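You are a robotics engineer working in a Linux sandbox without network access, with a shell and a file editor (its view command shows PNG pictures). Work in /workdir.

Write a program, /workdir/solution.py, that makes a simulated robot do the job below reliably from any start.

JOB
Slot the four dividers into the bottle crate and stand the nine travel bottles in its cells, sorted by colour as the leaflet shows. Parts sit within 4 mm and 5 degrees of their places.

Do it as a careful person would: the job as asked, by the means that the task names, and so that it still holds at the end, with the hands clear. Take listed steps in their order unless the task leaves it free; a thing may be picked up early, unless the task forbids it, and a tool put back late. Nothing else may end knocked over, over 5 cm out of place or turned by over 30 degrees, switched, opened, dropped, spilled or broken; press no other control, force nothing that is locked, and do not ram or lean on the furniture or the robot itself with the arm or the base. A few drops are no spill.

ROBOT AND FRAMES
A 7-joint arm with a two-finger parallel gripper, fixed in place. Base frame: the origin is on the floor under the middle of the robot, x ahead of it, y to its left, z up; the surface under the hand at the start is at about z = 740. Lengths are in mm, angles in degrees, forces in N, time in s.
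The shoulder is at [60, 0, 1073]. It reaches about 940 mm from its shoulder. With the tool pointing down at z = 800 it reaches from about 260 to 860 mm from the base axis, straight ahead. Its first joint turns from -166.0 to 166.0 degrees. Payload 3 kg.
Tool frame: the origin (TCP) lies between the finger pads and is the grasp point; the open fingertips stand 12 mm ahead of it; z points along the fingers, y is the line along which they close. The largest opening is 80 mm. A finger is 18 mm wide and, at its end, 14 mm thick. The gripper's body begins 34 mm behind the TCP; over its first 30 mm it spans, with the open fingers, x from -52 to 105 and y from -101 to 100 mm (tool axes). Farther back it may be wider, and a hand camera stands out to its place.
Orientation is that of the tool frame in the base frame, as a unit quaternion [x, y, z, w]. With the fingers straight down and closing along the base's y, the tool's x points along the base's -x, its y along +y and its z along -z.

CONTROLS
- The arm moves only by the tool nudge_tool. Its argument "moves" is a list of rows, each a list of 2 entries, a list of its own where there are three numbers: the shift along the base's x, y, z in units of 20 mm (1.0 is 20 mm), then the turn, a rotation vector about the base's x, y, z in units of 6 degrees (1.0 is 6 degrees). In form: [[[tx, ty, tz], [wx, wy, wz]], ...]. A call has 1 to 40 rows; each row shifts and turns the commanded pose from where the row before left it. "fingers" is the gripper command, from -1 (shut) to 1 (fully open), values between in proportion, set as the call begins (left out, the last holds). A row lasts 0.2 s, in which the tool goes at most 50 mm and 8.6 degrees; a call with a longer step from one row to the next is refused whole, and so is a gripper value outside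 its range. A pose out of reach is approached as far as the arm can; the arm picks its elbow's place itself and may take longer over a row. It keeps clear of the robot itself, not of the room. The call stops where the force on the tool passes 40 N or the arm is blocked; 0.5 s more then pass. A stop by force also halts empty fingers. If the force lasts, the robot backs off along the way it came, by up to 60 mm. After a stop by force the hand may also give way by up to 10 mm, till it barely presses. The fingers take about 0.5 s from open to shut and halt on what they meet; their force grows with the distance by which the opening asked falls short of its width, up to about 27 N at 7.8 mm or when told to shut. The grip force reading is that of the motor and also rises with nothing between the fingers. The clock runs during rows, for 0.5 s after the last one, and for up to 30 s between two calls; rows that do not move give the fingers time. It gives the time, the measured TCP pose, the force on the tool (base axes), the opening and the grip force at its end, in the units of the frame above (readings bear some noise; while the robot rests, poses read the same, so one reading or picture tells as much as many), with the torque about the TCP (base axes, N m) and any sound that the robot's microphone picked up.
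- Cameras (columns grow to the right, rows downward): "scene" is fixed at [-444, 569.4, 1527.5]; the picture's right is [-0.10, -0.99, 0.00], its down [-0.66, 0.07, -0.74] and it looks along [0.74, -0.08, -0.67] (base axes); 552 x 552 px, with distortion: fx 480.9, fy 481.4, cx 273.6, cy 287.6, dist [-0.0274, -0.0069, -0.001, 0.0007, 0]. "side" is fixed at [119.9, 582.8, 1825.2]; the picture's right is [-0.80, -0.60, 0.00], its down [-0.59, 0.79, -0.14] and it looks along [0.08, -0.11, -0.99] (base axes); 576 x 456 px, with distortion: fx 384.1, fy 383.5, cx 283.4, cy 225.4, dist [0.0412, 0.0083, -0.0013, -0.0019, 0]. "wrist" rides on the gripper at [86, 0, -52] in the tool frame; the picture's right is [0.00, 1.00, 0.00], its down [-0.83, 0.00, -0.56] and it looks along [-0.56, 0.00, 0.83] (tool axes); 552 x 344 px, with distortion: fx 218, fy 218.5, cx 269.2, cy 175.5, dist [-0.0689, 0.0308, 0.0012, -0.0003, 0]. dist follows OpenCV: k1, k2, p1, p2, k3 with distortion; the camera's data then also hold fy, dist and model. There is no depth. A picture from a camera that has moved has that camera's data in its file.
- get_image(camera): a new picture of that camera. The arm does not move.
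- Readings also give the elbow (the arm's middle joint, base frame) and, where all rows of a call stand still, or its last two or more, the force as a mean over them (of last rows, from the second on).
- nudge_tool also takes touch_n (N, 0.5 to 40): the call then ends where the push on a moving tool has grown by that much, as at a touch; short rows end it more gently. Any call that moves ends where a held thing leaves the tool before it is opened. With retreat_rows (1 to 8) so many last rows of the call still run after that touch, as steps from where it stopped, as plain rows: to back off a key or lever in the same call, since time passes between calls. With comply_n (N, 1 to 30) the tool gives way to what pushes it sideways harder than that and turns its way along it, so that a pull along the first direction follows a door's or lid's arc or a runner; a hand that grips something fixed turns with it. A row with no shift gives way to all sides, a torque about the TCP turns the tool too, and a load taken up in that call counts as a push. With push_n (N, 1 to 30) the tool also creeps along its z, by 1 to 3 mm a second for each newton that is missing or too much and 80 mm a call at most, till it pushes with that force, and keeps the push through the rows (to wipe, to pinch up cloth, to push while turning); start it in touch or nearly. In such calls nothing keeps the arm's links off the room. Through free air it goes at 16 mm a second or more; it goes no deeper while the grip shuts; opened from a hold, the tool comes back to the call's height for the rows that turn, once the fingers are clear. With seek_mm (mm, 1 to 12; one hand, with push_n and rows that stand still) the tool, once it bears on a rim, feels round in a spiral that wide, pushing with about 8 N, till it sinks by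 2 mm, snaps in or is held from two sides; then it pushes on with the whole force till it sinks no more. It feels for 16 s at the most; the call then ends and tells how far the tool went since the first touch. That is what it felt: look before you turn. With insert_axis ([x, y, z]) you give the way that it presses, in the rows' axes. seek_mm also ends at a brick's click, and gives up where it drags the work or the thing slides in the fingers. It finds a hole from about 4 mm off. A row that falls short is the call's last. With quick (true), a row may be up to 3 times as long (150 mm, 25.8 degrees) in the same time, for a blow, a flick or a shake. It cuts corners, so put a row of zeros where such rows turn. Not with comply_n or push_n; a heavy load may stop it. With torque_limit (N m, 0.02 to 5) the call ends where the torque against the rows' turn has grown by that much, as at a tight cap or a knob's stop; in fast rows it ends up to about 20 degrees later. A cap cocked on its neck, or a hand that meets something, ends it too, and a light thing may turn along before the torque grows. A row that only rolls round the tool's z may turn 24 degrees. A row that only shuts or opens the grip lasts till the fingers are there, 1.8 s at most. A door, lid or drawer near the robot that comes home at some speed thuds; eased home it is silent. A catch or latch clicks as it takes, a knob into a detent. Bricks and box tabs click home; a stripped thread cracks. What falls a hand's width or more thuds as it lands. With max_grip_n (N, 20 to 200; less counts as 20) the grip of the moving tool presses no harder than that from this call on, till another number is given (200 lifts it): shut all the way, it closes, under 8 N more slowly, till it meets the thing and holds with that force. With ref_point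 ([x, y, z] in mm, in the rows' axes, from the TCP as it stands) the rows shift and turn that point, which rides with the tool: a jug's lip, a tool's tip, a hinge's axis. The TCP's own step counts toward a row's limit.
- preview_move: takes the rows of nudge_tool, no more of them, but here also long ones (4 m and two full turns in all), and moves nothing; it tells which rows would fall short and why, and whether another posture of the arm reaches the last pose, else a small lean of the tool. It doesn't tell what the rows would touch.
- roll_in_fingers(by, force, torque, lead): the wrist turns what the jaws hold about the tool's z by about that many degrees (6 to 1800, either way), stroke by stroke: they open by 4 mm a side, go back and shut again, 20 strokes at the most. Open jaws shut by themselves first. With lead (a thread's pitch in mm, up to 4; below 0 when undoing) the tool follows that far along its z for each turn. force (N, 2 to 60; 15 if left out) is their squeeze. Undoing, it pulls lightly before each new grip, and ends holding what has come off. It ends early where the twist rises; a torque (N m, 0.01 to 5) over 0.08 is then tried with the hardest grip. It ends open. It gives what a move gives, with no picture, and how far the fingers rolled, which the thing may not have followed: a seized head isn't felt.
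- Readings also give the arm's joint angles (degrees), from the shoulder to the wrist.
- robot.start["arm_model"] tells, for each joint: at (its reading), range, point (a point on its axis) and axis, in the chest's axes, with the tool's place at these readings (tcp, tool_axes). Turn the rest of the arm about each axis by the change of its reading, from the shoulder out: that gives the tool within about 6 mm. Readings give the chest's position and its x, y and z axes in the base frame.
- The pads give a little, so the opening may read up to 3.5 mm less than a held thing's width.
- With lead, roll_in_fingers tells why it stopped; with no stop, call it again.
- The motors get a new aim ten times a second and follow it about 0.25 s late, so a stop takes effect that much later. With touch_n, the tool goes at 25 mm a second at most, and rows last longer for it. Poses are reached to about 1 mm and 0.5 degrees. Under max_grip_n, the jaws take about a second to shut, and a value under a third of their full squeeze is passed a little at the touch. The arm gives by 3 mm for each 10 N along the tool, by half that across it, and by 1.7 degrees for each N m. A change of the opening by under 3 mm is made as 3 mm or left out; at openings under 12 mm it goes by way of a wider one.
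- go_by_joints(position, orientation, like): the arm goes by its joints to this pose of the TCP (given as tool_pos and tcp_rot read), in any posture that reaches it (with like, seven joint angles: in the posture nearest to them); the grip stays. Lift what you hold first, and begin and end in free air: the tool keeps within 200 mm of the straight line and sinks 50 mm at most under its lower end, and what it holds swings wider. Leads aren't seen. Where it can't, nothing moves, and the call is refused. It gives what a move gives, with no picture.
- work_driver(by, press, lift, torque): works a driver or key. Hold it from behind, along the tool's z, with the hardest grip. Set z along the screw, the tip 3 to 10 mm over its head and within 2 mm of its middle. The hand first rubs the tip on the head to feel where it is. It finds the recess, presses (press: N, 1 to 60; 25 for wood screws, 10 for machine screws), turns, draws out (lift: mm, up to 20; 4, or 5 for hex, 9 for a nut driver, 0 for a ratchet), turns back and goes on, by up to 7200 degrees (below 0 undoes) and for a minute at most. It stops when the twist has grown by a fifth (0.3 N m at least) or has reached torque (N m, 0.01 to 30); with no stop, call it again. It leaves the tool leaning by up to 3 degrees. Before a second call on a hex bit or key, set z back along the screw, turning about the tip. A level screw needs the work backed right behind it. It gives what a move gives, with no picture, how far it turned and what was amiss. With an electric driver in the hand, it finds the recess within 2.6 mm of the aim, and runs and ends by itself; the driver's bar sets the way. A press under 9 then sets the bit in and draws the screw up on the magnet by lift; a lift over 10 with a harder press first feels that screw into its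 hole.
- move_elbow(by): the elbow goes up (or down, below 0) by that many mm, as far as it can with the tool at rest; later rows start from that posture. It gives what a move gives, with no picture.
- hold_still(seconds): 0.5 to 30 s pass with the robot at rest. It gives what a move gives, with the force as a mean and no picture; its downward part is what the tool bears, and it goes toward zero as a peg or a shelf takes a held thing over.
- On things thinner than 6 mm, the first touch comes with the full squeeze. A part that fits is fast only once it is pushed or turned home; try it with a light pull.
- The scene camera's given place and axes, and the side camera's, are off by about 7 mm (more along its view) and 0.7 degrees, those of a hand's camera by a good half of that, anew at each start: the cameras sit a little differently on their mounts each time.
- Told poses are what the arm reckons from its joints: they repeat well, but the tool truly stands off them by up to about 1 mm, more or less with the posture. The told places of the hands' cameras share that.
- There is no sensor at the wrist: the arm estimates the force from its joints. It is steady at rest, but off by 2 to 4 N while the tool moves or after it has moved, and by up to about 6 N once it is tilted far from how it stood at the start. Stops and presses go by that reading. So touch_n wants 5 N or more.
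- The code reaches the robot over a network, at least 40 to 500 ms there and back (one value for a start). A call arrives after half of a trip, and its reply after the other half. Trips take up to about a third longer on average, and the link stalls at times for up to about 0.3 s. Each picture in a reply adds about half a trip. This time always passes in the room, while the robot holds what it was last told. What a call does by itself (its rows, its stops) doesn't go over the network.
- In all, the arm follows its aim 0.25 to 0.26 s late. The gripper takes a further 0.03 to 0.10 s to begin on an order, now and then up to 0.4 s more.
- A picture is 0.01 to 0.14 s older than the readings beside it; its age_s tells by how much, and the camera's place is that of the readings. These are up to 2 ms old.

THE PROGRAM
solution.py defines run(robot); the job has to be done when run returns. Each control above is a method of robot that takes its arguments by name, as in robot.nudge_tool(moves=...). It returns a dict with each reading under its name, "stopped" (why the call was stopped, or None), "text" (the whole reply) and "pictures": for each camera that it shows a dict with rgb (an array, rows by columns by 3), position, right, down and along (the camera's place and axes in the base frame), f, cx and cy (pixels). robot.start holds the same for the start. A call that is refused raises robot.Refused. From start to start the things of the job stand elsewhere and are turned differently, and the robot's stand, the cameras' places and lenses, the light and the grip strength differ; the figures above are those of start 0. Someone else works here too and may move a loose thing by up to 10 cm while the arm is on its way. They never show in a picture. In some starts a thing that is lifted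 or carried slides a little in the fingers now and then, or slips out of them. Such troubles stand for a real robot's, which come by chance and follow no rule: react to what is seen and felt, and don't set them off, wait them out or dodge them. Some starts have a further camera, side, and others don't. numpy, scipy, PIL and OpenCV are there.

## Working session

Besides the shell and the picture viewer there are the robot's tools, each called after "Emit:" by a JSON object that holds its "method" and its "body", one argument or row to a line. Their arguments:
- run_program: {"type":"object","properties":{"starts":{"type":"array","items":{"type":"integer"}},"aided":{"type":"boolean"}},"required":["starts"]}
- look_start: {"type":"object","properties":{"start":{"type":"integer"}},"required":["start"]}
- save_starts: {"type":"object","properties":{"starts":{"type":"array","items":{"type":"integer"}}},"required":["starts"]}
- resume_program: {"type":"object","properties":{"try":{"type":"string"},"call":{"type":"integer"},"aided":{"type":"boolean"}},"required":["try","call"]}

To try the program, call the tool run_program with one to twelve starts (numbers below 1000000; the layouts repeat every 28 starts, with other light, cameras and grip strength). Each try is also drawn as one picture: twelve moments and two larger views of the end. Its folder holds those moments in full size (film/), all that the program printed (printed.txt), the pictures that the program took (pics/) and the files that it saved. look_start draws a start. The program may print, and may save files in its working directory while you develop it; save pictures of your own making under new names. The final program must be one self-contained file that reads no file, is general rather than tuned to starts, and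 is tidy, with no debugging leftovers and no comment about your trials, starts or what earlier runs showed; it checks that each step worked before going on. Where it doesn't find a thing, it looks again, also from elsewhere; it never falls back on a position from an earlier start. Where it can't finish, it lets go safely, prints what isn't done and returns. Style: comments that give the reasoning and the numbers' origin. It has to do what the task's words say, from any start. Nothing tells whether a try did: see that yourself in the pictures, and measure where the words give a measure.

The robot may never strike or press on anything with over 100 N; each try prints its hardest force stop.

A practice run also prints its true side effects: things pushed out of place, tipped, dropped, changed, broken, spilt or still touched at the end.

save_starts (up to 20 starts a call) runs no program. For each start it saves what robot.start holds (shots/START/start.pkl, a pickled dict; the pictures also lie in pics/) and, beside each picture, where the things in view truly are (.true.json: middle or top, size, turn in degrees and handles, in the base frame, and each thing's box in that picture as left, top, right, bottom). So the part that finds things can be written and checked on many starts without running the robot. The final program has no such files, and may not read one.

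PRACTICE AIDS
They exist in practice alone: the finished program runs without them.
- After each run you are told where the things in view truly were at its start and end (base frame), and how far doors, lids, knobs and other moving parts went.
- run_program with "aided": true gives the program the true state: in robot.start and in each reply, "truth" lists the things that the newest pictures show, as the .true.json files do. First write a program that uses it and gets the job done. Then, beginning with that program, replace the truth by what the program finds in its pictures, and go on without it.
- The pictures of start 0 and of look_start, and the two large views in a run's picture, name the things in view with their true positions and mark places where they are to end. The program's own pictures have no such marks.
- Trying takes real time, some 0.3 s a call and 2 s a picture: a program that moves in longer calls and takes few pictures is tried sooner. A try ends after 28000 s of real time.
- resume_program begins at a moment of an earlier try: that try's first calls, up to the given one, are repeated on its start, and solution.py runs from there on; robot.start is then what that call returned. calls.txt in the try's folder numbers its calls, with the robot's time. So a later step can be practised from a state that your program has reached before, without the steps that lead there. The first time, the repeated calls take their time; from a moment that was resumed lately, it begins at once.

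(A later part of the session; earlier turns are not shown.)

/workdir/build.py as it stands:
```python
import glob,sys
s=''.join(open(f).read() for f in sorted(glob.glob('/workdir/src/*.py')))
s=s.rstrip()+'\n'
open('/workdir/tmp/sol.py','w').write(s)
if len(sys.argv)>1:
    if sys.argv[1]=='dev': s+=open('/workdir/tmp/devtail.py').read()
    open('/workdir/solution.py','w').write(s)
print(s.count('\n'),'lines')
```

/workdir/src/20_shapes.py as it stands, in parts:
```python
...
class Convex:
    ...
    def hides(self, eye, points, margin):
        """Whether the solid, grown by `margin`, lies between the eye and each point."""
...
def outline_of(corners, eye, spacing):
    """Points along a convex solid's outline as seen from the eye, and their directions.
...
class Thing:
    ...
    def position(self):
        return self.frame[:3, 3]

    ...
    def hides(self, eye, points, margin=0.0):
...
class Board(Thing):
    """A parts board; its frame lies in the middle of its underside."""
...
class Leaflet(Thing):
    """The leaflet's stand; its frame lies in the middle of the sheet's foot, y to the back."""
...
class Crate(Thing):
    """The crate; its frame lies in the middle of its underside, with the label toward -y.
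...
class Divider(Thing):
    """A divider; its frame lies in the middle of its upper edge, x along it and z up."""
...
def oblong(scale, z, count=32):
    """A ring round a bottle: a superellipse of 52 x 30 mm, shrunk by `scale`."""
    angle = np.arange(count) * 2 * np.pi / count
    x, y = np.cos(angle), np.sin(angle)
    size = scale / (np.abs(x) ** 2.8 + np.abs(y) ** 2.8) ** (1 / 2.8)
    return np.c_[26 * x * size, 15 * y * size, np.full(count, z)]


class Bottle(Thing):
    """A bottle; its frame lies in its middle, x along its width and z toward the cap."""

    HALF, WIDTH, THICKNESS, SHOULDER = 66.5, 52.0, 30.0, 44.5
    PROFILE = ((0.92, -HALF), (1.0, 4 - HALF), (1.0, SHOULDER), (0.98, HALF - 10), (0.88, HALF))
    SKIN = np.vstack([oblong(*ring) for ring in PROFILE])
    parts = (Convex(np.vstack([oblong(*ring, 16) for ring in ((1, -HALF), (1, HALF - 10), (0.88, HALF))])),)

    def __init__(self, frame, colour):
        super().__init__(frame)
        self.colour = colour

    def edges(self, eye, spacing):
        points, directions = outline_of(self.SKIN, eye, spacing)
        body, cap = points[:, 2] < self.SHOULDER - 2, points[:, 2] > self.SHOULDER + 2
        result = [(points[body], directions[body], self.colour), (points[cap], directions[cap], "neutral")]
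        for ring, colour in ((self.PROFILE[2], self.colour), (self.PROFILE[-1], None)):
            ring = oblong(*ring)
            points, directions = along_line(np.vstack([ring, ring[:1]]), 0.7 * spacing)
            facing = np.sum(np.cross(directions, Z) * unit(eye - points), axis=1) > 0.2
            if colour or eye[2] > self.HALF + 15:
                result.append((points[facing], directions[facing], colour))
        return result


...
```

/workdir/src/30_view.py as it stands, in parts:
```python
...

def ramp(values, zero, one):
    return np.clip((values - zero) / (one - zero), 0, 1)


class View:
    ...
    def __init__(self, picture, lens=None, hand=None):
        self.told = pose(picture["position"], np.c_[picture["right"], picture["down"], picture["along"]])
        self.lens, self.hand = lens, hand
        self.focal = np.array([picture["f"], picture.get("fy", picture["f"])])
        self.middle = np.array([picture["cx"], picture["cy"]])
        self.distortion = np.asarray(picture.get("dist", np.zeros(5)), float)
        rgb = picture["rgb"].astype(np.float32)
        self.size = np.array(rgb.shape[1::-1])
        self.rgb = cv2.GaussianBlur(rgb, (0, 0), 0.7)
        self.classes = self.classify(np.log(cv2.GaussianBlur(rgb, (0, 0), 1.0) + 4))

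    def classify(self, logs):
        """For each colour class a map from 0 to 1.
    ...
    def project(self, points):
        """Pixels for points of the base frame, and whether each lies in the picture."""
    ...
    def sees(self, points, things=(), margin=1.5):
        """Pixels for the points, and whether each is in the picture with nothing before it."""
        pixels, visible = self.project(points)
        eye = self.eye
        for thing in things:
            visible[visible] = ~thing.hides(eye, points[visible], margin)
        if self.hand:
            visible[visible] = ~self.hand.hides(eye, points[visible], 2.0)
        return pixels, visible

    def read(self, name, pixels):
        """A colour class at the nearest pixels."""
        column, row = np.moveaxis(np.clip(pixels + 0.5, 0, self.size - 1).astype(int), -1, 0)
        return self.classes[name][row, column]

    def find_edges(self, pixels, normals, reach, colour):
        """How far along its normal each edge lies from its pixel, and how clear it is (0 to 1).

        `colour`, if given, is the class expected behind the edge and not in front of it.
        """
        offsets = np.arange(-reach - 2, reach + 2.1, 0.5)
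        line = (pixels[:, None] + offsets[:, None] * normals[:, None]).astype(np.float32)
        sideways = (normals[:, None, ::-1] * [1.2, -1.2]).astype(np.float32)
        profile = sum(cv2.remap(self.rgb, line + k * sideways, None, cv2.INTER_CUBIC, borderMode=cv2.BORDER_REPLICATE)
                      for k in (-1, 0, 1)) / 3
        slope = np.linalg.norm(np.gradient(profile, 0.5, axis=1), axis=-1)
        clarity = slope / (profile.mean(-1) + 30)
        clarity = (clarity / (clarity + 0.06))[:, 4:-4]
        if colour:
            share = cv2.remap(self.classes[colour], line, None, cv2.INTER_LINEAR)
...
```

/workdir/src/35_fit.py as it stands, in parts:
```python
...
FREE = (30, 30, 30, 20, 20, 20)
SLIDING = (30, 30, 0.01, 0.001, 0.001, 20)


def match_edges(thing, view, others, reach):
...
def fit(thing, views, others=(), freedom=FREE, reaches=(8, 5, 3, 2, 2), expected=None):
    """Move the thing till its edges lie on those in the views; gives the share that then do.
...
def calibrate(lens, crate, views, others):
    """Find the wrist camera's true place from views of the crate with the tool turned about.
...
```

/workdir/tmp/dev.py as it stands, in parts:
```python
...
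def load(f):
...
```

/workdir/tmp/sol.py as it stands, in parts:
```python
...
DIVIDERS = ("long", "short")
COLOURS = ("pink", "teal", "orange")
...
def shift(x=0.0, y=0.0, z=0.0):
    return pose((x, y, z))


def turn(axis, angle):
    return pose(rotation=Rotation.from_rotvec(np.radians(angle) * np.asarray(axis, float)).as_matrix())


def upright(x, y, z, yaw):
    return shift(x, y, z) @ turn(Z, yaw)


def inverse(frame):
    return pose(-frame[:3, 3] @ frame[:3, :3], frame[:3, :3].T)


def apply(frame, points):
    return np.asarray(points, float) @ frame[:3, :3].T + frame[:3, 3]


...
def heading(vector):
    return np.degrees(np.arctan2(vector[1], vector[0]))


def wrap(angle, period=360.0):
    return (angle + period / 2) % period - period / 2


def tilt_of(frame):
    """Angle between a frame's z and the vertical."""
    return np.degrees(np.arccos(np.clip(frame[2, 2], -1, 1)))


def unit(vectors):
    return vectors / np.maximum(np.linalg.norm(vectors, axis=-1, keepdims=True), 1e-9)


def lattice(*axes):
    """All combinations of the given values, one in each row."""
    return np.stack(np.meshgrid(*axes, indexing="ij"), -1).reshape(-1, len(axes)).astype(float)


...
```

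View /workdir/tmp/a.png

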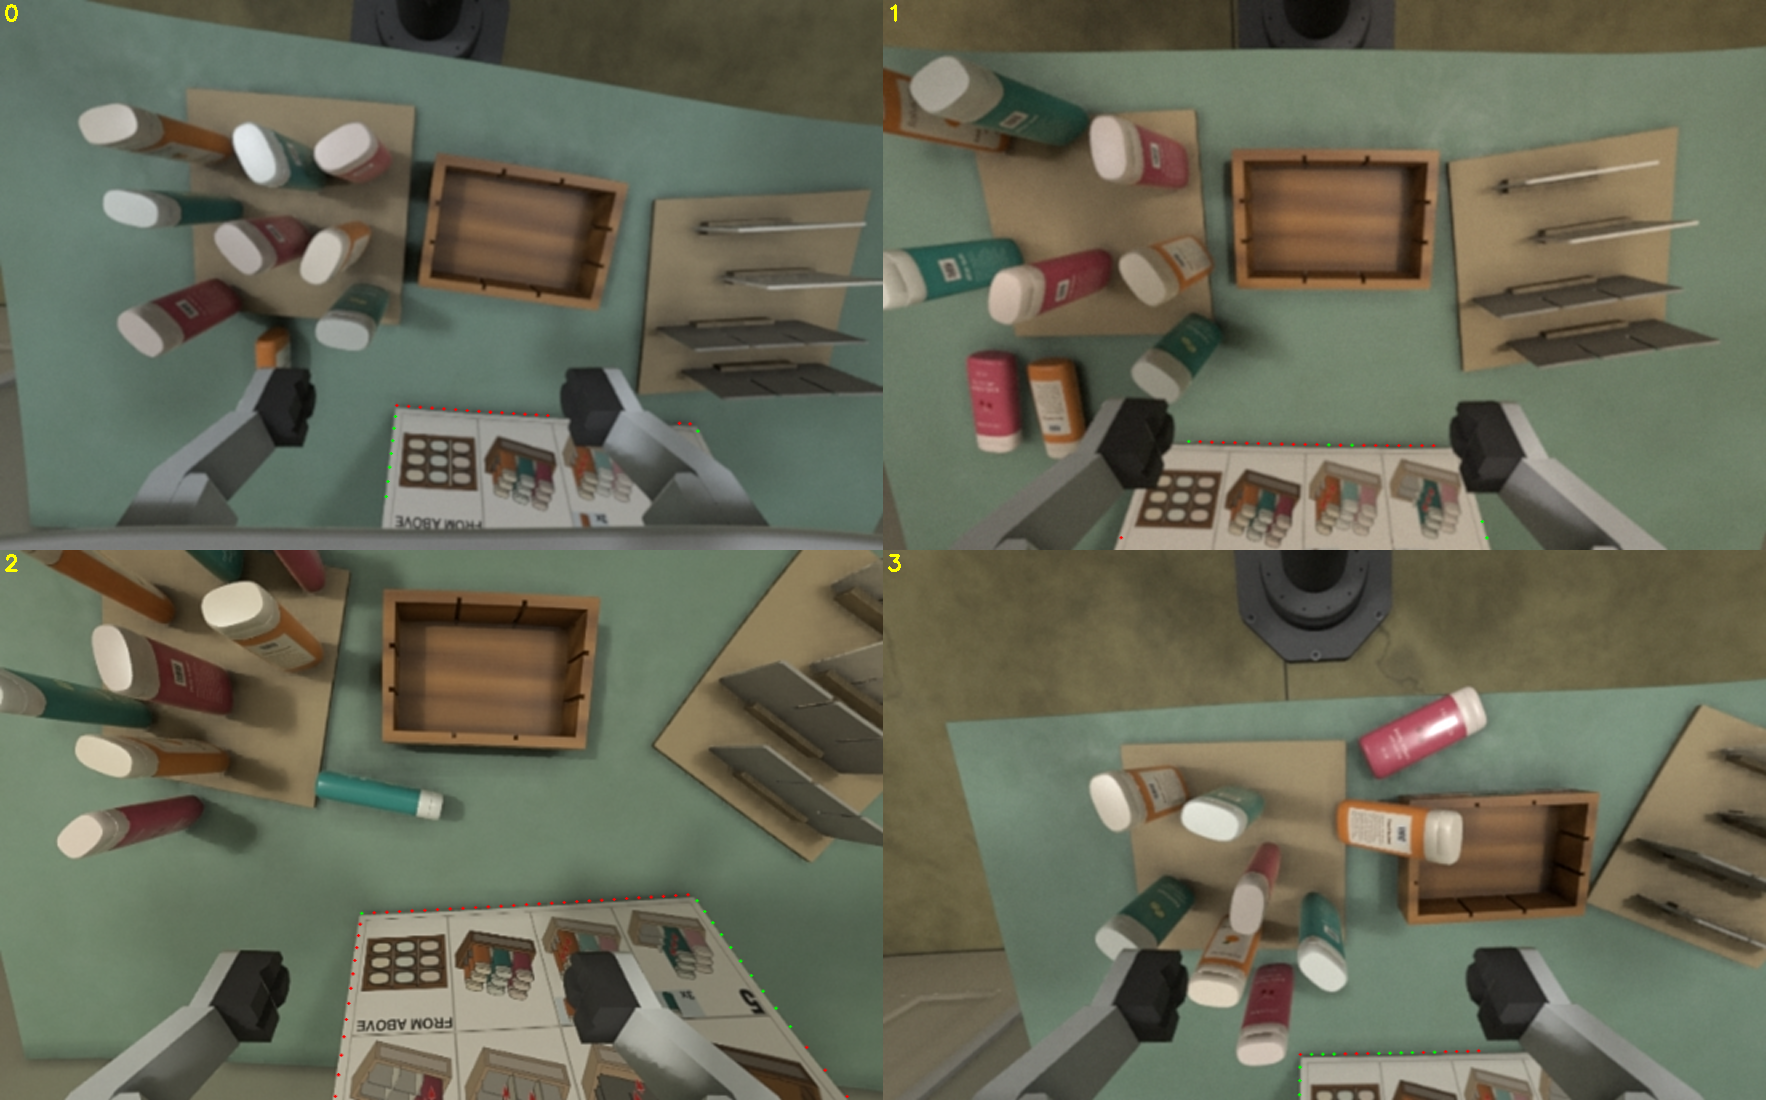

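```bash
cd /workdir; python3 - <<'E'
s=open('src/20_shapes.py').read()
s=s.replace('''    size = scale / (np.abs(x) ** 2.8 + np.abs(y) ** 2.8) ** (1 / 2.8)''','''    size = scale / (np.abs(x) ** 2.7 + np.abs(y) ** 2.7) ** (1 / 2.7)''')
s=s.replace("66.5, 52.0, 30.0, 44.5","66.5, 52.0, 30.0, 42.7")
s=s.replace("PROFILE = ((0.92, -HALF), (1.0, 4 - HALF), (1.0, SHOULDER), (0.98, HALF - 10), (0.88, HALF))","PROFILE = ((0.83, -HALF), (0.975, 4 - HALF), (0.975, SHOULDER), (0.945, 58.5), (0.87, 66.2))   # as seen")
s=s.replace("((1, -HALF), (1, HALF - 10), (0.88, HALF))","((1, -HALF), (1, HALF - 10), (0.9, HALF))")
s=s.replace('''        self.colour = colour

    def edges(self, eye, spacing):
        points, directions = outline_of(self.SKIN''','''        self.colour = colour

    @property
    def stands(self):
        return tilt_of(self.frame) < 8

    def edges(self, eye, spacing):
        points, directions = outline_of(self.SKIN''')
open('src/20_shapes.py','w').write(s)

s=open('src/30_view.py').read()
s=s.replace('''        self.classes = self.classify(np.log(cv2.GaussianBlur(rgb, (0, 0), 1.0) + 4))
''','''        self.classes = self.classify(np.log(cv2.GaussianBlur(rgb, (0, 0), 1.0) + 4))
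        self.masked = None
''')
s=s.replace('''        if self.hand:
            visible[visible] = ~self.hand.hides(eye, points[visible], 2.0)
        return pixels, visible

    def read(self, name, pixels):
        """A colour class at the nearest pixels."""
        column, row = np.moveaxis(np.clip(pixels + 0.5, 0, self.size - 1).astype(int), -1, 0)
        return self.classes[name][row, column]
''','''        if self.hand:
            visible[visible] = ~self.hand.hides(eye, points[visible], 2.0)
        return pixels, visible

    def covered_by(self, thing, parts):
        """The pixels that some convex parts of a thing cover."""
        mask = np.zeros(self.size[::-1], np.uint8)
        for part in parts:
            pixels, _ = self.project(apply(thing.frame, part.corners))
            cv2.fillConvexPoly(mask, cv2.convexHull(pixels.round().astype(np.int32)), 1)
        return mask

    def read(self, points, names):
        """Colour classes where distant points appear, and whether they do appear, clear of the hand."""
        if self.masked is None:
            self.masked = np.zeros(self.size[::-1], bool)
            if self.hand:
                self.masked = cv2.dilate(self.covered_by(self.hand, self.hand.fingers), np.ones((13, 13))) > 0
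                self.masked[-20:] = True    # the housing
        pixels, inside = self.project(points)
        column, row = np.moveaxis(np.clip(pixels + 0.5, 0, self.size - 1).astype(int), -1, 0)
        return np.array([self.classes[name][row, column] for name in names]), inside & ~self.masked[row, column]
''')
open('src/30_view.py','w').write(s)
E
cat > src/40_find.py <<'E'
# ---------------------------------------------------------------------------- finding things

def poll(views, points, names, screens=()):
    """For each colour class, the share of the views that show it where each point appears.

    A view has no say on a point that one of the `screens` hides from it. Points that few
    views see come out low in all classes.
    """
    total, count = np.zeros((len(names), len(points)), np.float32), np.zeros(len(points), np.float32)
    for view in views:
        classes, visible = view.read(points, names)
        for screen in screens:
            visible[visible] = ~screen.hides(view.eye, points[visible], -0.5)
        total += classes * visible
        count += visible
    return dict(zip(names, total / np.maximum(count + 0.3, 1.3)))


class Plan:
    """A map of the table top and what is above it, on a square grid."""

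    def __init__(self, low, high, cell):
        self.low, self.cell = np.asarray(low, float), cell
        self.xs, self.ys = (np.arange(a, b, cell) for a, b in zip(low, high))

    def poll(self, views, heights, names, screens=()):
        """Shares of colour classes, indexed by x, y and, for several heights, height."""
        shape = (len(self.xs), len(self.ys)) + np.shape(heights)
        shares = poll(views, lattice(self.xs, self.ys, np.atleast_1d(heights)), names, screens)
        return {name: share.reshape(shape) for name, share in shares.items()}

    def match(self, layers, reach, yaws, count=1, apart=50.0):
        """The best places for a pattern, as (score, x, y, yaw).

        Each layer is a map and a function of the pattern's own x and y that tells where that
        map counts; the score is the sum of the maps' means over those regions.
        """
        span = np.arange(-int(reach / self.cell), int(reach / self.cell) + 1) * self.cell
        dx, dy = np.meshgrid(span, span, indexing="ij")
        scores = []
        for yaw in np.radians(yaws):
            x, y = dx * np.cos(yaw) + dy * np.sin(yaw), dy * np.cos(yaw) - dx * np.sin(yaw)
            kernels = [region(x, y).astype(np.float32) for _, region in layers]
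            scores.append(sum(cv2.filter2D(layer, -1, kernel / kernel.sum(), borderType=cv2.BORDER_CONSTANT)
                              for (layer, _), kernel in zip(layers, kernels)))
        best, which = np.max(scores, axis=0), np.argmax(scores, axis=0)
        places = []
        for _ in range(count):
            i, j = np.unravel_index(best.argmax(), best.shape)
            places.append((best[i, j], self.xs[i], self.ys[j], yaws[which[i, j]]))
            best[np.hypot(self.xs[:, None] - self.xs[i], self.ys - self.ys[j]) < apart] = -np.inf
        return places


def band(half_x, half_y, inner, outer):
    """The region between two distances from a rectangle's outline, counted outward."""
    def region(x, y):
        distance = np.maximum(np.abs(x) - half_x, np.abs(y) - half_y)
        return (distance > inner) & (distance <= outer)
    return region


def find_crate(views, plan, table):
    """The crate: a wooden rim with no wood round it. Its labelled side is not told yet."""
    wood = plan.poll(views, table + Crate.HEIGHT, ["wood"])["wood"]
    size = Crate.HALF_X, Crate.HALF_Y
    (score, x, y, yaw), = plan.match([(wood, band(*size, -12, 0)), (-wood, band(*size, 6, 26))],
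                                     160, np.arange(0, 180, 4))
    return Crate(upright(x, y, table, yaw)) if score > 0.2 else None


def face_label(crate, views, others):
    """Turn the crate's frame to its label; tells whether the label could be seen.

    The label has a bar for each column in the colour of its bottles, as the leaflet sorts them.
    """
    bars = lattice([-1, 0, 1], np.arange(-18, 19, 6), np.arange(26, 44, 2))
    points = np.c_[bars[:, 0] * Crate.PITCH_X + bars[:, 1], np.full(len(bars), -Crate.HALF_Y), bars[:, 2]]
    scores = []
    for frame in (crate.frame, crate.frame @ turn(Z, 180)):
        facing = [view for view in views if unit(apply(inverse(frame), view.eye) + Crate.HALF_Y * Y)[1] < -0.15]
        shares = poll(facing, apply(frame, points), COLOURS[:2], others)
        scores.append(shares["pink"][bars[:, 0] == -1].mean() + shares["teal"][bars[:, 0] == 0].mean())
    if scores[1] > scores[0]:
        crate.frame = crate.frame @ turn(Z, 180)
    return max(scores) > 0.05 + 2 * min(scores)


def find_boards(views, plan, table):
    shares = plan.poll(views, table + Board.HEIGHT, ["board", "table"])
    contrast = shares["board"] - shares["table"]
    size = Board.HALF, Board.HALF
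    places = plan.match([(contrast, band(*size, -40, 0)), (-contrast, band(*size, 0, 20))],
                        215, np.arange(0, 90, 3), count=2, apart=2 * Board.HALF)
    return [Board(upright(x, y, table, yaw)) for score, x, y, yaw in places if score > 0.6]


def find_leaflet(views, plan, table):
    """The leaflet: the foot of a pale sheet, with bare table before it and at its two ends."""
    shares = plan.poll(views, table, ["neutral", "table"])
    contrast = shares["neutral"] - shares["table"]
    half = Leaflet.HALF
    layers = [(contrast, lambda x, y: (np.abs(x) < half) & (y > 0) & (y < 25)),
              (-contrast, lambda x, y: (np.abs(x) < half) & (y < 0) & (y > -25)),
              (contrast / 2, lambda x, y: (np.abs(np.abs(x) - half + 15) < 15) & (y > 0) & (y < 25)),
              (-contrast / 2, lambda x, y: (np.abs(np.abs(x) - half - 15) < 15) & (y > 0) & (y < 25))]
    (score, x, y, yaw), = plan.match(layers, half + 35, np.arange(0, 360, 3))
    return Leaflet(upright(x, y, table, yaw)) if score > 1.2 else None


def divider_evidence(divider, views, others):
    """How well the views show pale grey on the divider's upper part, from 0 to 1."""
    points = lattice(np.linspace(8 - divider.half, divider.half - 8, 14), [0], (-3, -12, -24))
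    screens = [other for other in others if other is not divider]
    return poll(views, apply(divider.frame, points), ["neutral"], screens)["neutral"].mean()


def find_dividers(views, plan, table, kind, count, others):
    """Dividers that stand in their racks: thin grey lines at the height of their upper edges."""
    top = table + Board.HEIGHT + Divider.HEIGHT
    grey = plan.poll(views, top - 4, ["neutral"])["neutral"]
    half = Divider.LENGTHS[kind] / 2
    layers = [(grey, band(half, 0, -9, plan.cell * 0.6)),
              (-0.6 * grey, band(half, 0, 7, 16)),
              (-0.4 * grey, lambda x, y: (np.abs(np.abs(x) - half - 17) < 13) & (np.abs(y) < 3))]
    found = []
    for _, x, y, yaw in plan.match(layers, half + 32, np.arange(0, 180, 2), count=count + 4, apart=30):
        divider = Divider(upright(x, y, top, yaw), kind)
        share = fit(divider, views, others, IN_RACK, (6, 4, 3, 2))
        found.append((share * divider_evidence(divider, views, others), divider))
    chosen = []
    for quality, divider in sorted(found, key=lambda entry: -entry[0]):
        middle = apply(divider.frame, lattice((-30, 0, 30), [0], [-20]))
        if quality > 0.3 and all(other.distance(middle).min() > 10 for other in chosen + list(others)):
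            chosen.append(divider)
    return chosen[:count]


# Points just inside a bottle's body and cap, at which a guess of its pose is tested.
BODY_POINTS = np.vstack([oblong(0.75, z, 8) for z in np.linspace(-60, 36, 6)])
CAP_POINTS = np.vstack([oblong(0.75, z, 8) for z in (50, 62)])


def bottle_evidence(shares, colour):
    """What speaks for a bottle's body, and for its cap, being at each polled point.

    Seeing the table or a board there speaks against it; seeing another bottle tells nothing.
    Orange bottles bear a large white label, and a teal side at a glancing angle looks like table.
    """
    ground = shares["table"] + shares["board"] + np.maximum(shares["wood"] - shares["orange"], 0)
    body = shares[colour] - 1.5 * ground
    if colour == "orange":
        body = body + np.minimum(0.7 * shares["neutral"], 3 * shares[colour])
    if colour == "teal":
        body = body + 0.7 * shares["table"]
    return body, shares["neutral"] - 1.5 * ground - 0.5 * shares[colour]


def bottle_quality(bottle, views, screens):
    shares = poll(views, apply(bottle.frame, np.vstack([BODY_POINTS, CAP_POINTS])), CLASSES, screens)
    body, cap = bottle_evidence(shares, bottle.colour)
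    return 0.7 * body[:len(BODY_POINTS)].mean() + 0.3 * cap[len(BODY_POINTS):].mean()


def resting_attitudes():
    """The ways a bottle can rest on level ground at height 0: standing, leaning and lying."""
    frames = [turn(Z, yaw) for yaw in range(0, 180, 15)]
    frames += [turn(Z, yaw) @ turn(Y, tilt) @ turn(Z, roll)
               for yaw in range(0, 360, 12) for tilt in (25, 45, 65, 90) for roll in (0, 90)]
    return [shift(z=-apply(frame, Bottle.SKIN)[:, 2].min()) @ frame for frame in frames]


def guess_bottle(views, spot, colour, table, screens, taken):
    """The likeliest poses, a few, of a bottle that has part of its body over the spot."""
    plan, heights = Plan(spot - 120, spot + 121, 5.0), table + np.arange(2.5, 160, 5.0)
    shares = plan.poll(views, heights, CLASSES, screens)
    volumes = bottle_evidence(shares, colour)
    points = lattice(plan.xs, plan.ys, heights)
    for thing in taken:
        for volume in volumes:
            volume[thing.distance(points).reshape(volume.shape) < 0] = -1
    places = lattice(np.arange(-45, 46, 5), np.arange(-45, 46, 5), (0, 8)) + [*spot, table]
    guesses = []
    for attitude in resting_attitudes():
        score = 0
        for volume, probes, weight in zip(volumes, (BODY_POINTS, CAP_POINTS), (0.7, 0.3)):
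            cells = ((places[:, None] + apply(attitude, probes) - points[0]) / 5.0).round().astype(int)
            score = score + weight * volume[tuple(np.moveaxis(cells, -1, 0))].mean(1)
        guesses.append((score.max(), shift(*places[score.argmax()]) @ attitude))
    guesses.sort(key=lambda guess: -guess[0])
    chosen = []
    for score, frame in guesses:
        unlike = all(frame[:3, 2] @ other[:3, 2] < 0.9 or abs(frame[:3, 0] @ other[:3, 0]) < 0.7 for other in chosen)
        if score > max(0.0, guesses[0][0] - 0.15) and unlike and len(chosen) < 4:
            chosen.append(frame)
    return chosen


def find_bottles(views, plan, table, wanted, solids, known):
    """Bottles in any pose; `wanted` tells how many of each colour, beside the `known` ones.

    Places where all views agree on a colour are tried in turn, the clearest first.
    """
    heights = table + np.arange(15.0, 110, 15)
    shares = plan.poll(views, heights, CLASSES, solids)
    heat = {colour: ndimage.gaussian_filter(np.clip(bottle_evidence(shares, colour)[0], 0, None), 1.2).max(2)
            for colour in COLOURS}
    columns = lattice(plan.xs, plan.ys)

    def forget(colour, points):
        near = np.linalg.norm(columns[:, None] - points[:, :2], axis=-1).min(1) < 22
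        heat[colour][near.reshape(heat[colour].shape)] = 0

    for bottle in known:
        forget(bottle.colour, apply(bottle.frame, BODY_POINTS))
    found = []
    for colour in COLOURS:
        candidates = []
        for _ in range(wanted[colour] and wanted[colour] + 5):
            if heat[colour].max() < 0.06 or sum(quality > 0.3 for quality, _ in candidates) >= wanted[colour]:
                break
            spot = columns[heat[colour].argmax()]
            forget(colour, spot[None])
            others = solids + known + found + [bottle for quality, bottle in candidates if quality > 0.3]
            tried = []
            for frame in guess_bottle(views, spot, colour, table, solids, others):
                bottle = Bottle(frame, colour)
                share = fit(bottle, views, others, (10, 10, 10, 8, 8, 15), (5, 4, 3, 2))
                tried.append((share * bottle_quality(bottle, views, others), bottle))
            if tried:
                quality, bottle = max(tried, key=lambda entry: entry[0])
                middle = apply(bottle.frame, lattice([0], [0], (-40, 0, 40)))
                if quality > 0.12 and all(other.distance(middle).min() > 0 for other in others):
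                    candidates.append((quality, bottle))
                    forget(colour, apply(bottle.frame, BODY_POINTS))
        found += [bottle for _, bottle in sorted(candidates, key=lambda entry: -entry[0])[:wanted[colour]]]
    return found


E
python3 - <<'E'
s=open('/workdir/src/35_fit.py').read()
s=s.replace("SLIDING = (30, 30, 0.01, 0.001, 0.001, 20)\n","SLIDING = (30, 30, 0.01, 0.001, 0.001, 20)\nIN_RACK = (30, 30, 0.5, 3, 0.1, 20)     # a divider may lean by some 3 degrees between its rails\n")
open('/workdir/src/35_fit.py','w').write(s)
s=open('/workdir/src/30_view.py').read()
s=s.replace("def ramp(",'CLASSES = COLOURS + ("table", "board", "wood", "neutral")\n\n\ndef ramp(',1)
open('/workdir/src/30_view.py','w').write(s)
E
python3 build.py; cat > tmp/t5.py <<'E'
from dev import *
def terr(thing,T,key):
    c=thing.position-(35*Z if isinstance(thing,Divider) else 0)
    best=min([t for t in T if key in t['name']],key=lambda t:np.linalg.norm(np.array(t['centre'])-c))
    return best,np.array(c-best['centre'])
for s in map(int,sys.argv[1:]):
    lens,V,T=load(f'data/s{s}.pkl'); t0=time.time()
    g=lattice(np.arange(-1000,1000,20),np.arange(-1000,1000,20),[740]); g=g[np.hypot(g[:,0],g[:,1])<1000]
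    g=g[poll(V,g,['table'])['table']>.5]; lo,hi=g.min(0)[:2]-40,g.max(0)[:2]+40
    crate=find_crate(V[:-5],Plan(lo,hi,4),740)
    fit(crate,V[:-5],(),(30,30,10,.001,.001,20)); q=calibrate(lens,crate,V[-5:],())
    table=crate.position[2]; ok=face_label(crate,V,()); b,e=terr(crate,T,'crate')
    print(s,'crate',round(q,2),ok,e[:2],round(wrap(heading(crate.frame[:3,0])-b['yaw']),1),end=' ')
    boards=find_boards(V,Plan(lo,hi,6),table); lf=find_leaflet(V,Plan(lo,hi,6),table)
    print('boards',[round(fit(b,V,[crate],SLIDING),2) for b in boards],[terr(b,T,'board')[1][:2].round(0) for b in boards],'leaf',lf and round(fit(lf,V,[crate],SLIDING),2),round(time.time()-t0,1))
    solids=[crate]+([lf] if lf else [])
    D=[]
    for k in DIVIDERS:
        for b in boards:
          n=2-sum(d.kind==k for d in D)
          if n: D+=find_dividers(V,Plan(b.position[:2]-220,b.position[:2]+220,3),table,k,n,solids+D)
    print('   div',[(d.kind[0],np.linalg.norm(terr(d,T,d.kind)[1][:2]).round(1).item(),round(float(wrap(heading(d.frame[:3,0])-terr(d,T,d.kind)[0]['yaw'],180)),1)) for d in D],round(time.time()-t0,1))
    B=find_bottles(V,Plan(lo,hi,10),table,dict.fromkeys(COLOURS,3),solids,[])
    out=[]
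    for b in B:
        sh=fit(b,V,solids+B,FREE,(3,2,2)); t,e=terr(b,T,b.colour)
        out.append('%s%d e%.0f t%.0f/%d y%.0f q%.2f/%.2f'%(b.colour[0],0,np.linalg.norm(e),tilt_of(b.frame),t['tilt'],wrap(heading(b.frame[:3,0])-t['yaw'],180) if t['tilt']<5 else 0,sh,bottle_quality(b,V,solids+[x for x in B if x is not b])))
    print('   ',len(B),' | '.join(out),round(time.time()-t0,1),flush=True)
E
export OMP_NUM_THREADS=1 OPENBLAS_NUM_THREADS=1; (python3 tmp/t5.py 0 1 2 3 6 7 > tmp/o1 2>&1 & python3 tmp/t5.py 8 9 11 15 19 25 > tmp/o2 2>&1; wait); cat tmp/o1 tmp/o2 | sed 's/np.float64//g; s/array//g'
```

```text
835 lines
0 crate 0.98 True [-0.69  0.46] -0.1 boards [(0.5), (0.56)] [([-3.,  4.]), ([0., 0.])] leaf 0.77 2.6
   div [('l', 2.0, -0.6), ('l', 127.0, -1.1), ('s', 127.7, -0.7), ('s', 2.2, -0.7)] 4.2
    9 p0 e1 t0/0 y0 q0.91/0.72 | p0 e1 t0/0 y1 q0.93/0.81 | p0 e0 t0/0 y0 q0.93/0.72 | t0 e0 t0/0 y-0 q0.93/0.48 | t0 e1 t0/0 y-0 q0.87/0.42 | t0 e0 t1/0 y1 q0.91/0.45 | o0 e1 t0/0 y-0 q0.84/0.19 | o0 e1 t0/0 y0 q0.88/0.16 | o0 e1 t92/91 y0 q0.89/0.15 20.8
1 crate 0.98 True [-0.27  0.29] -0.3 boards [(0.63), (0.57)] [([1., 2.]), ([-1., -1.])] leaf 0.61 2.4
   div [('l', 1.7, -0.1), ('l', 2.1, -0.1), ('s', 0.2, -0.3), ('s', 0.4, -0.4)] 4.0
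    6 p0 e1 t1/0 y0 q0.86/0.72 | p0 e3 t91/90 y0 q0.90/0.73 | p0 e0 t0/0 y-1 q0.76/0.71 | t0 e1 t0/0 y1 q0.84/0.72 | t0 e1 t0/0 y-1 q0.90/0.67 | t0 e1 t1/0 y1 q0.81/0.47 18.6
2 crate 0.98 True [ 1.19 -1.23] -0.1 boards [(0.65), (0.58)] [([2., 0.]), ([-1., -0.])] leaf 0.64 2.5
   div [('l', 2.5, -0.0), ('l', 2.4, -0.0), ('s', 0.8, 0.3), ('s', 2.4, 0.0)] 4.0
    8 p0 e3 t0/0 y-0 q0.90/0.67 | p0 e3 t0/0 y0 q0.83/0.66 | p0 e2 t0/0 y-0 q0.90/0.68 | t0 e3 t91/91 y0 q0.86/0.76 | t0 e3 t0/0 y0 q0.91/0.49 | t0 e2 t0/0 y-0 q0.97/0.44 | o0 e2 t0/0 y-1 q0.89/0.20 | o0 e2 t0/0 y0 q0.85/0.19 18.9
3 crate 0.9 True [0.12 1.16] 0.2 boards [(0.77), (0.53)] [([-2.,  1.]), ([3., 3.])] leaf 0.87 2.2
   div [('l', 0.9, 0.1), ('l', 1.0, 0.2), ('s', 1.5, 0.3), ('s', 2.0, 0.7)] 3.7
    8 p0 e2 t91/90 y0 q0.81/0.91 | p0 e2 t0/0 y0 q0.91/0.76 | p0 e2 t0/0 y1 q0.94/0.85 | t0 e2 t0/0 y-0 q0.93/0.76 | t0 e2 t0/0 y-1 q0.96/0.62 | t0 e2 t0/0 y0 q0.85/0.50 | o0 e1 t44/44 y0 q0.84/0.52 | o0 e2 t1/0 y-1 q0.91/0.25 19.1
6 crate 0.98 True [-0.22  0.15] -0.0 boards [(0.63), (0.58)] [([1., 0.]), ([-0., -0.])] leaf 0.61 2.6
   div [('l', 3.7, 0.2), ('l', 1.3, 0.2), ('s', 1.3, 0.1), ('s', 2.4, 0.1)] 4.2
    7 p0 e1 t0/0 y2 q0.84/0.70 | p0 e1 t0/0 y-1 q0.78/0.66 | p0 e1 t0/0 y-0 q0.79/0.55 | t0 e0 t57/57 y0 q0.76/0.89 | t0 e0 t0/0 y2 q0.83/0.48 | t0 e1 t0/0 y1 q0.69/0.33 | o0 e1 t45/46 y0 q0.77/0.46 25.3
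7 crate 0.99 True [-1.    1.66] -0.0 boards [(0.76), (0.56)] [([-0.,  3.]), ([1., 2.])] leaf 0.76 2.2
   div [('l', 4.4, -0.1), ('l', 1.4, -0.2), ('s', 2.4, -0.2), ('s', 3.6, -0.1)] 3.9
    9 p0 e2 t0/0 y-0 q0.91/0.72 | p0 e2 t0/0 y-0 q0.89/0.73 | p0 e3 t91/90 y0 q0.88/0.72 | t0 e2 t90/90 y0 q0.87/0.62 | t0 e2 t0/0 y-0 q0.87/0.50 | t0 e2 t0/0 y1 q0.89/0.45 | o0 e493 t24/0 y85 q0.00/0.00 | o0 e3 t1/0 y0 q0.82/0.28 | o0 e498 t22/0 y78 q0.00/0.00 17.9
8 crate 0.98 True [0.16 1.04] -0.0 boards [(0.67), (0.63)] [([1., 2.]), ([-1.,  1.])] leaf 0.71 2.2
   div [('l', 1.3, -0.7), ('l', 3.0, -0.8), ('s', 2.0, -1.0), ('s', 2.2, -0.8)] 3.8
    7 p0 e1 t91/90 y0 q0.91/0.76 | p0 e2 t0/0 y0 q0.84/0.68 | p0 e1 t0/0 y1 q0.88/0.62 | t0 e1 t0/0 y0 q0.88/0.51 | t0 e1 t0/0 y0 q0.86/0.45 | t0 e1 t0/0 y1 q0.76/0.30 | o0 e623 t38/0 y11 q1.00/0.15 17.4
9 crate 0.99 True [0.11 0.52] -0.0 boards [(0.69), (0.62)] [([-0.,  2.]), ([2., 0.])] leaf 0.9 2.5
   div [('l', 0.7, 0.3), ('l', 2.2, 0.5), ('s', 1.7, 0.2), ('s', 1.2, 0.1)] 4.1
    8 p0 e2 t0/0 y0 q0.98/0.86 | p0 e1 t0/0 y0 q0.96/0.76 | p0 e1 t0/0 y1 q0.93/0.65 | t0 e2 t90/90 y0 q0.85/0.78 | t0 e2 t0/0 y2 q0.87/0.49 | t0 e2 t0/0 y-0 q0.92/0.37 | o0 e1 t1/0 y-0 q0.83/0.48 | o0 e1 t0/0 y0 q0.87/0.29 22.6
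11 crate 0.99 True [ 1.27 -0.49] 0.1 boards [(0.56), (0.54)] [([6., 4.]), ([ 2., -2.])] leaf 0.75 2.3
   div [('l', 2.1, 0.1), ('l', 131.7, 0.1), ('s', 1.9, 0.2), ('s', 126.8, 0.5)] 3.8
    7 p0 e1 t0/0 y-0 q0.84/0.74 | p0 e2 t0/0 y1 q0.87/0.72 | p0 e2 t0/0 y2 q0.78/0.43 | t0 e1 t0/0 y1 q0.88/0.58 | t0 e2 t0/0 y1 q0.87/0.45 | t0 e1 t1/0 y0 q0.79/0.38 | o0 e2 t0/0 y-0 q0.83/0.26 19.3
15 crate 0.99 True [-0.6  -0.26] -0.2 boards [(0.7), (0.63)] [([1., 2.]), ([-2., -1.])] leaf 0.66 2.1
   div [('l', 1.6, -0.0), ('l', 1.2, 0.0), ('s', 1.2, -0.5), ('s', 1.4, -0.4)] 3.6
    6 p0 e1 t0/0 y-1 q0.88/0.66 | p0 e3 t91/91 y0 q0.76/0.74 | p0 e1 t1/0 y0 q0.75/0.59 | t0 e3 t91/90 y0 q0.71/0.68 | t0 e2 t1/0 y-0 q0.73/0.30 | t0 e1 t1/0 y1 q0.68/0.27 22.7
19 crate 0.99 True [0.72 0.13] -0.2 boards [(0.67), (0.57)] [([ 3., -0.]), ([ 1., -0.])] leaf 0.84 1.9
   div [('l', 2.0, -0.4), ('l', 0.8, -0.7), ('s', 0.9, -0.3), ('s', 1.0, -0.2)] 3.4
    5 p0 e2 t0/0 y-1 q0.87/0.75 | p0 e1 t0/0 y-0 q0.89/0.77 | p0 e22 t91/90 y0 q0.66/0.50 | t0 e2 t0/0 y0 q0.91/0.68 | t0 e2 t0/0 y1 q0.91/0.56 27.3
25 crate 0.99 True [0.1  1.96] -0.0 boards [(0.64), (0.63)] [([1., 6.]), ([1., 2.])] leaf 0.69 2.5
   div [('l', 3.5, -0.5), ('l', 0.7, -0.2), ('s', 2.3, -0.6), ('s', 1.6, -0.4)] 4.1
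    7 p0 e2 t0/0 y0 q0.89/0.76 | p0 e2 t0/0 y1 q0.89/0.79 | p0 e1 t90/91 y0 q0.90/0.69 | t0 e2 t0/0 y-1 q0.89/0.55 | t0 e22 t87/87 y0 q0.68/0.67 | t0 e1 t0/0 y-0 q0.82/0.49 | o0 e2 t1/0 y-1 q0.80/0.44 19.9
```

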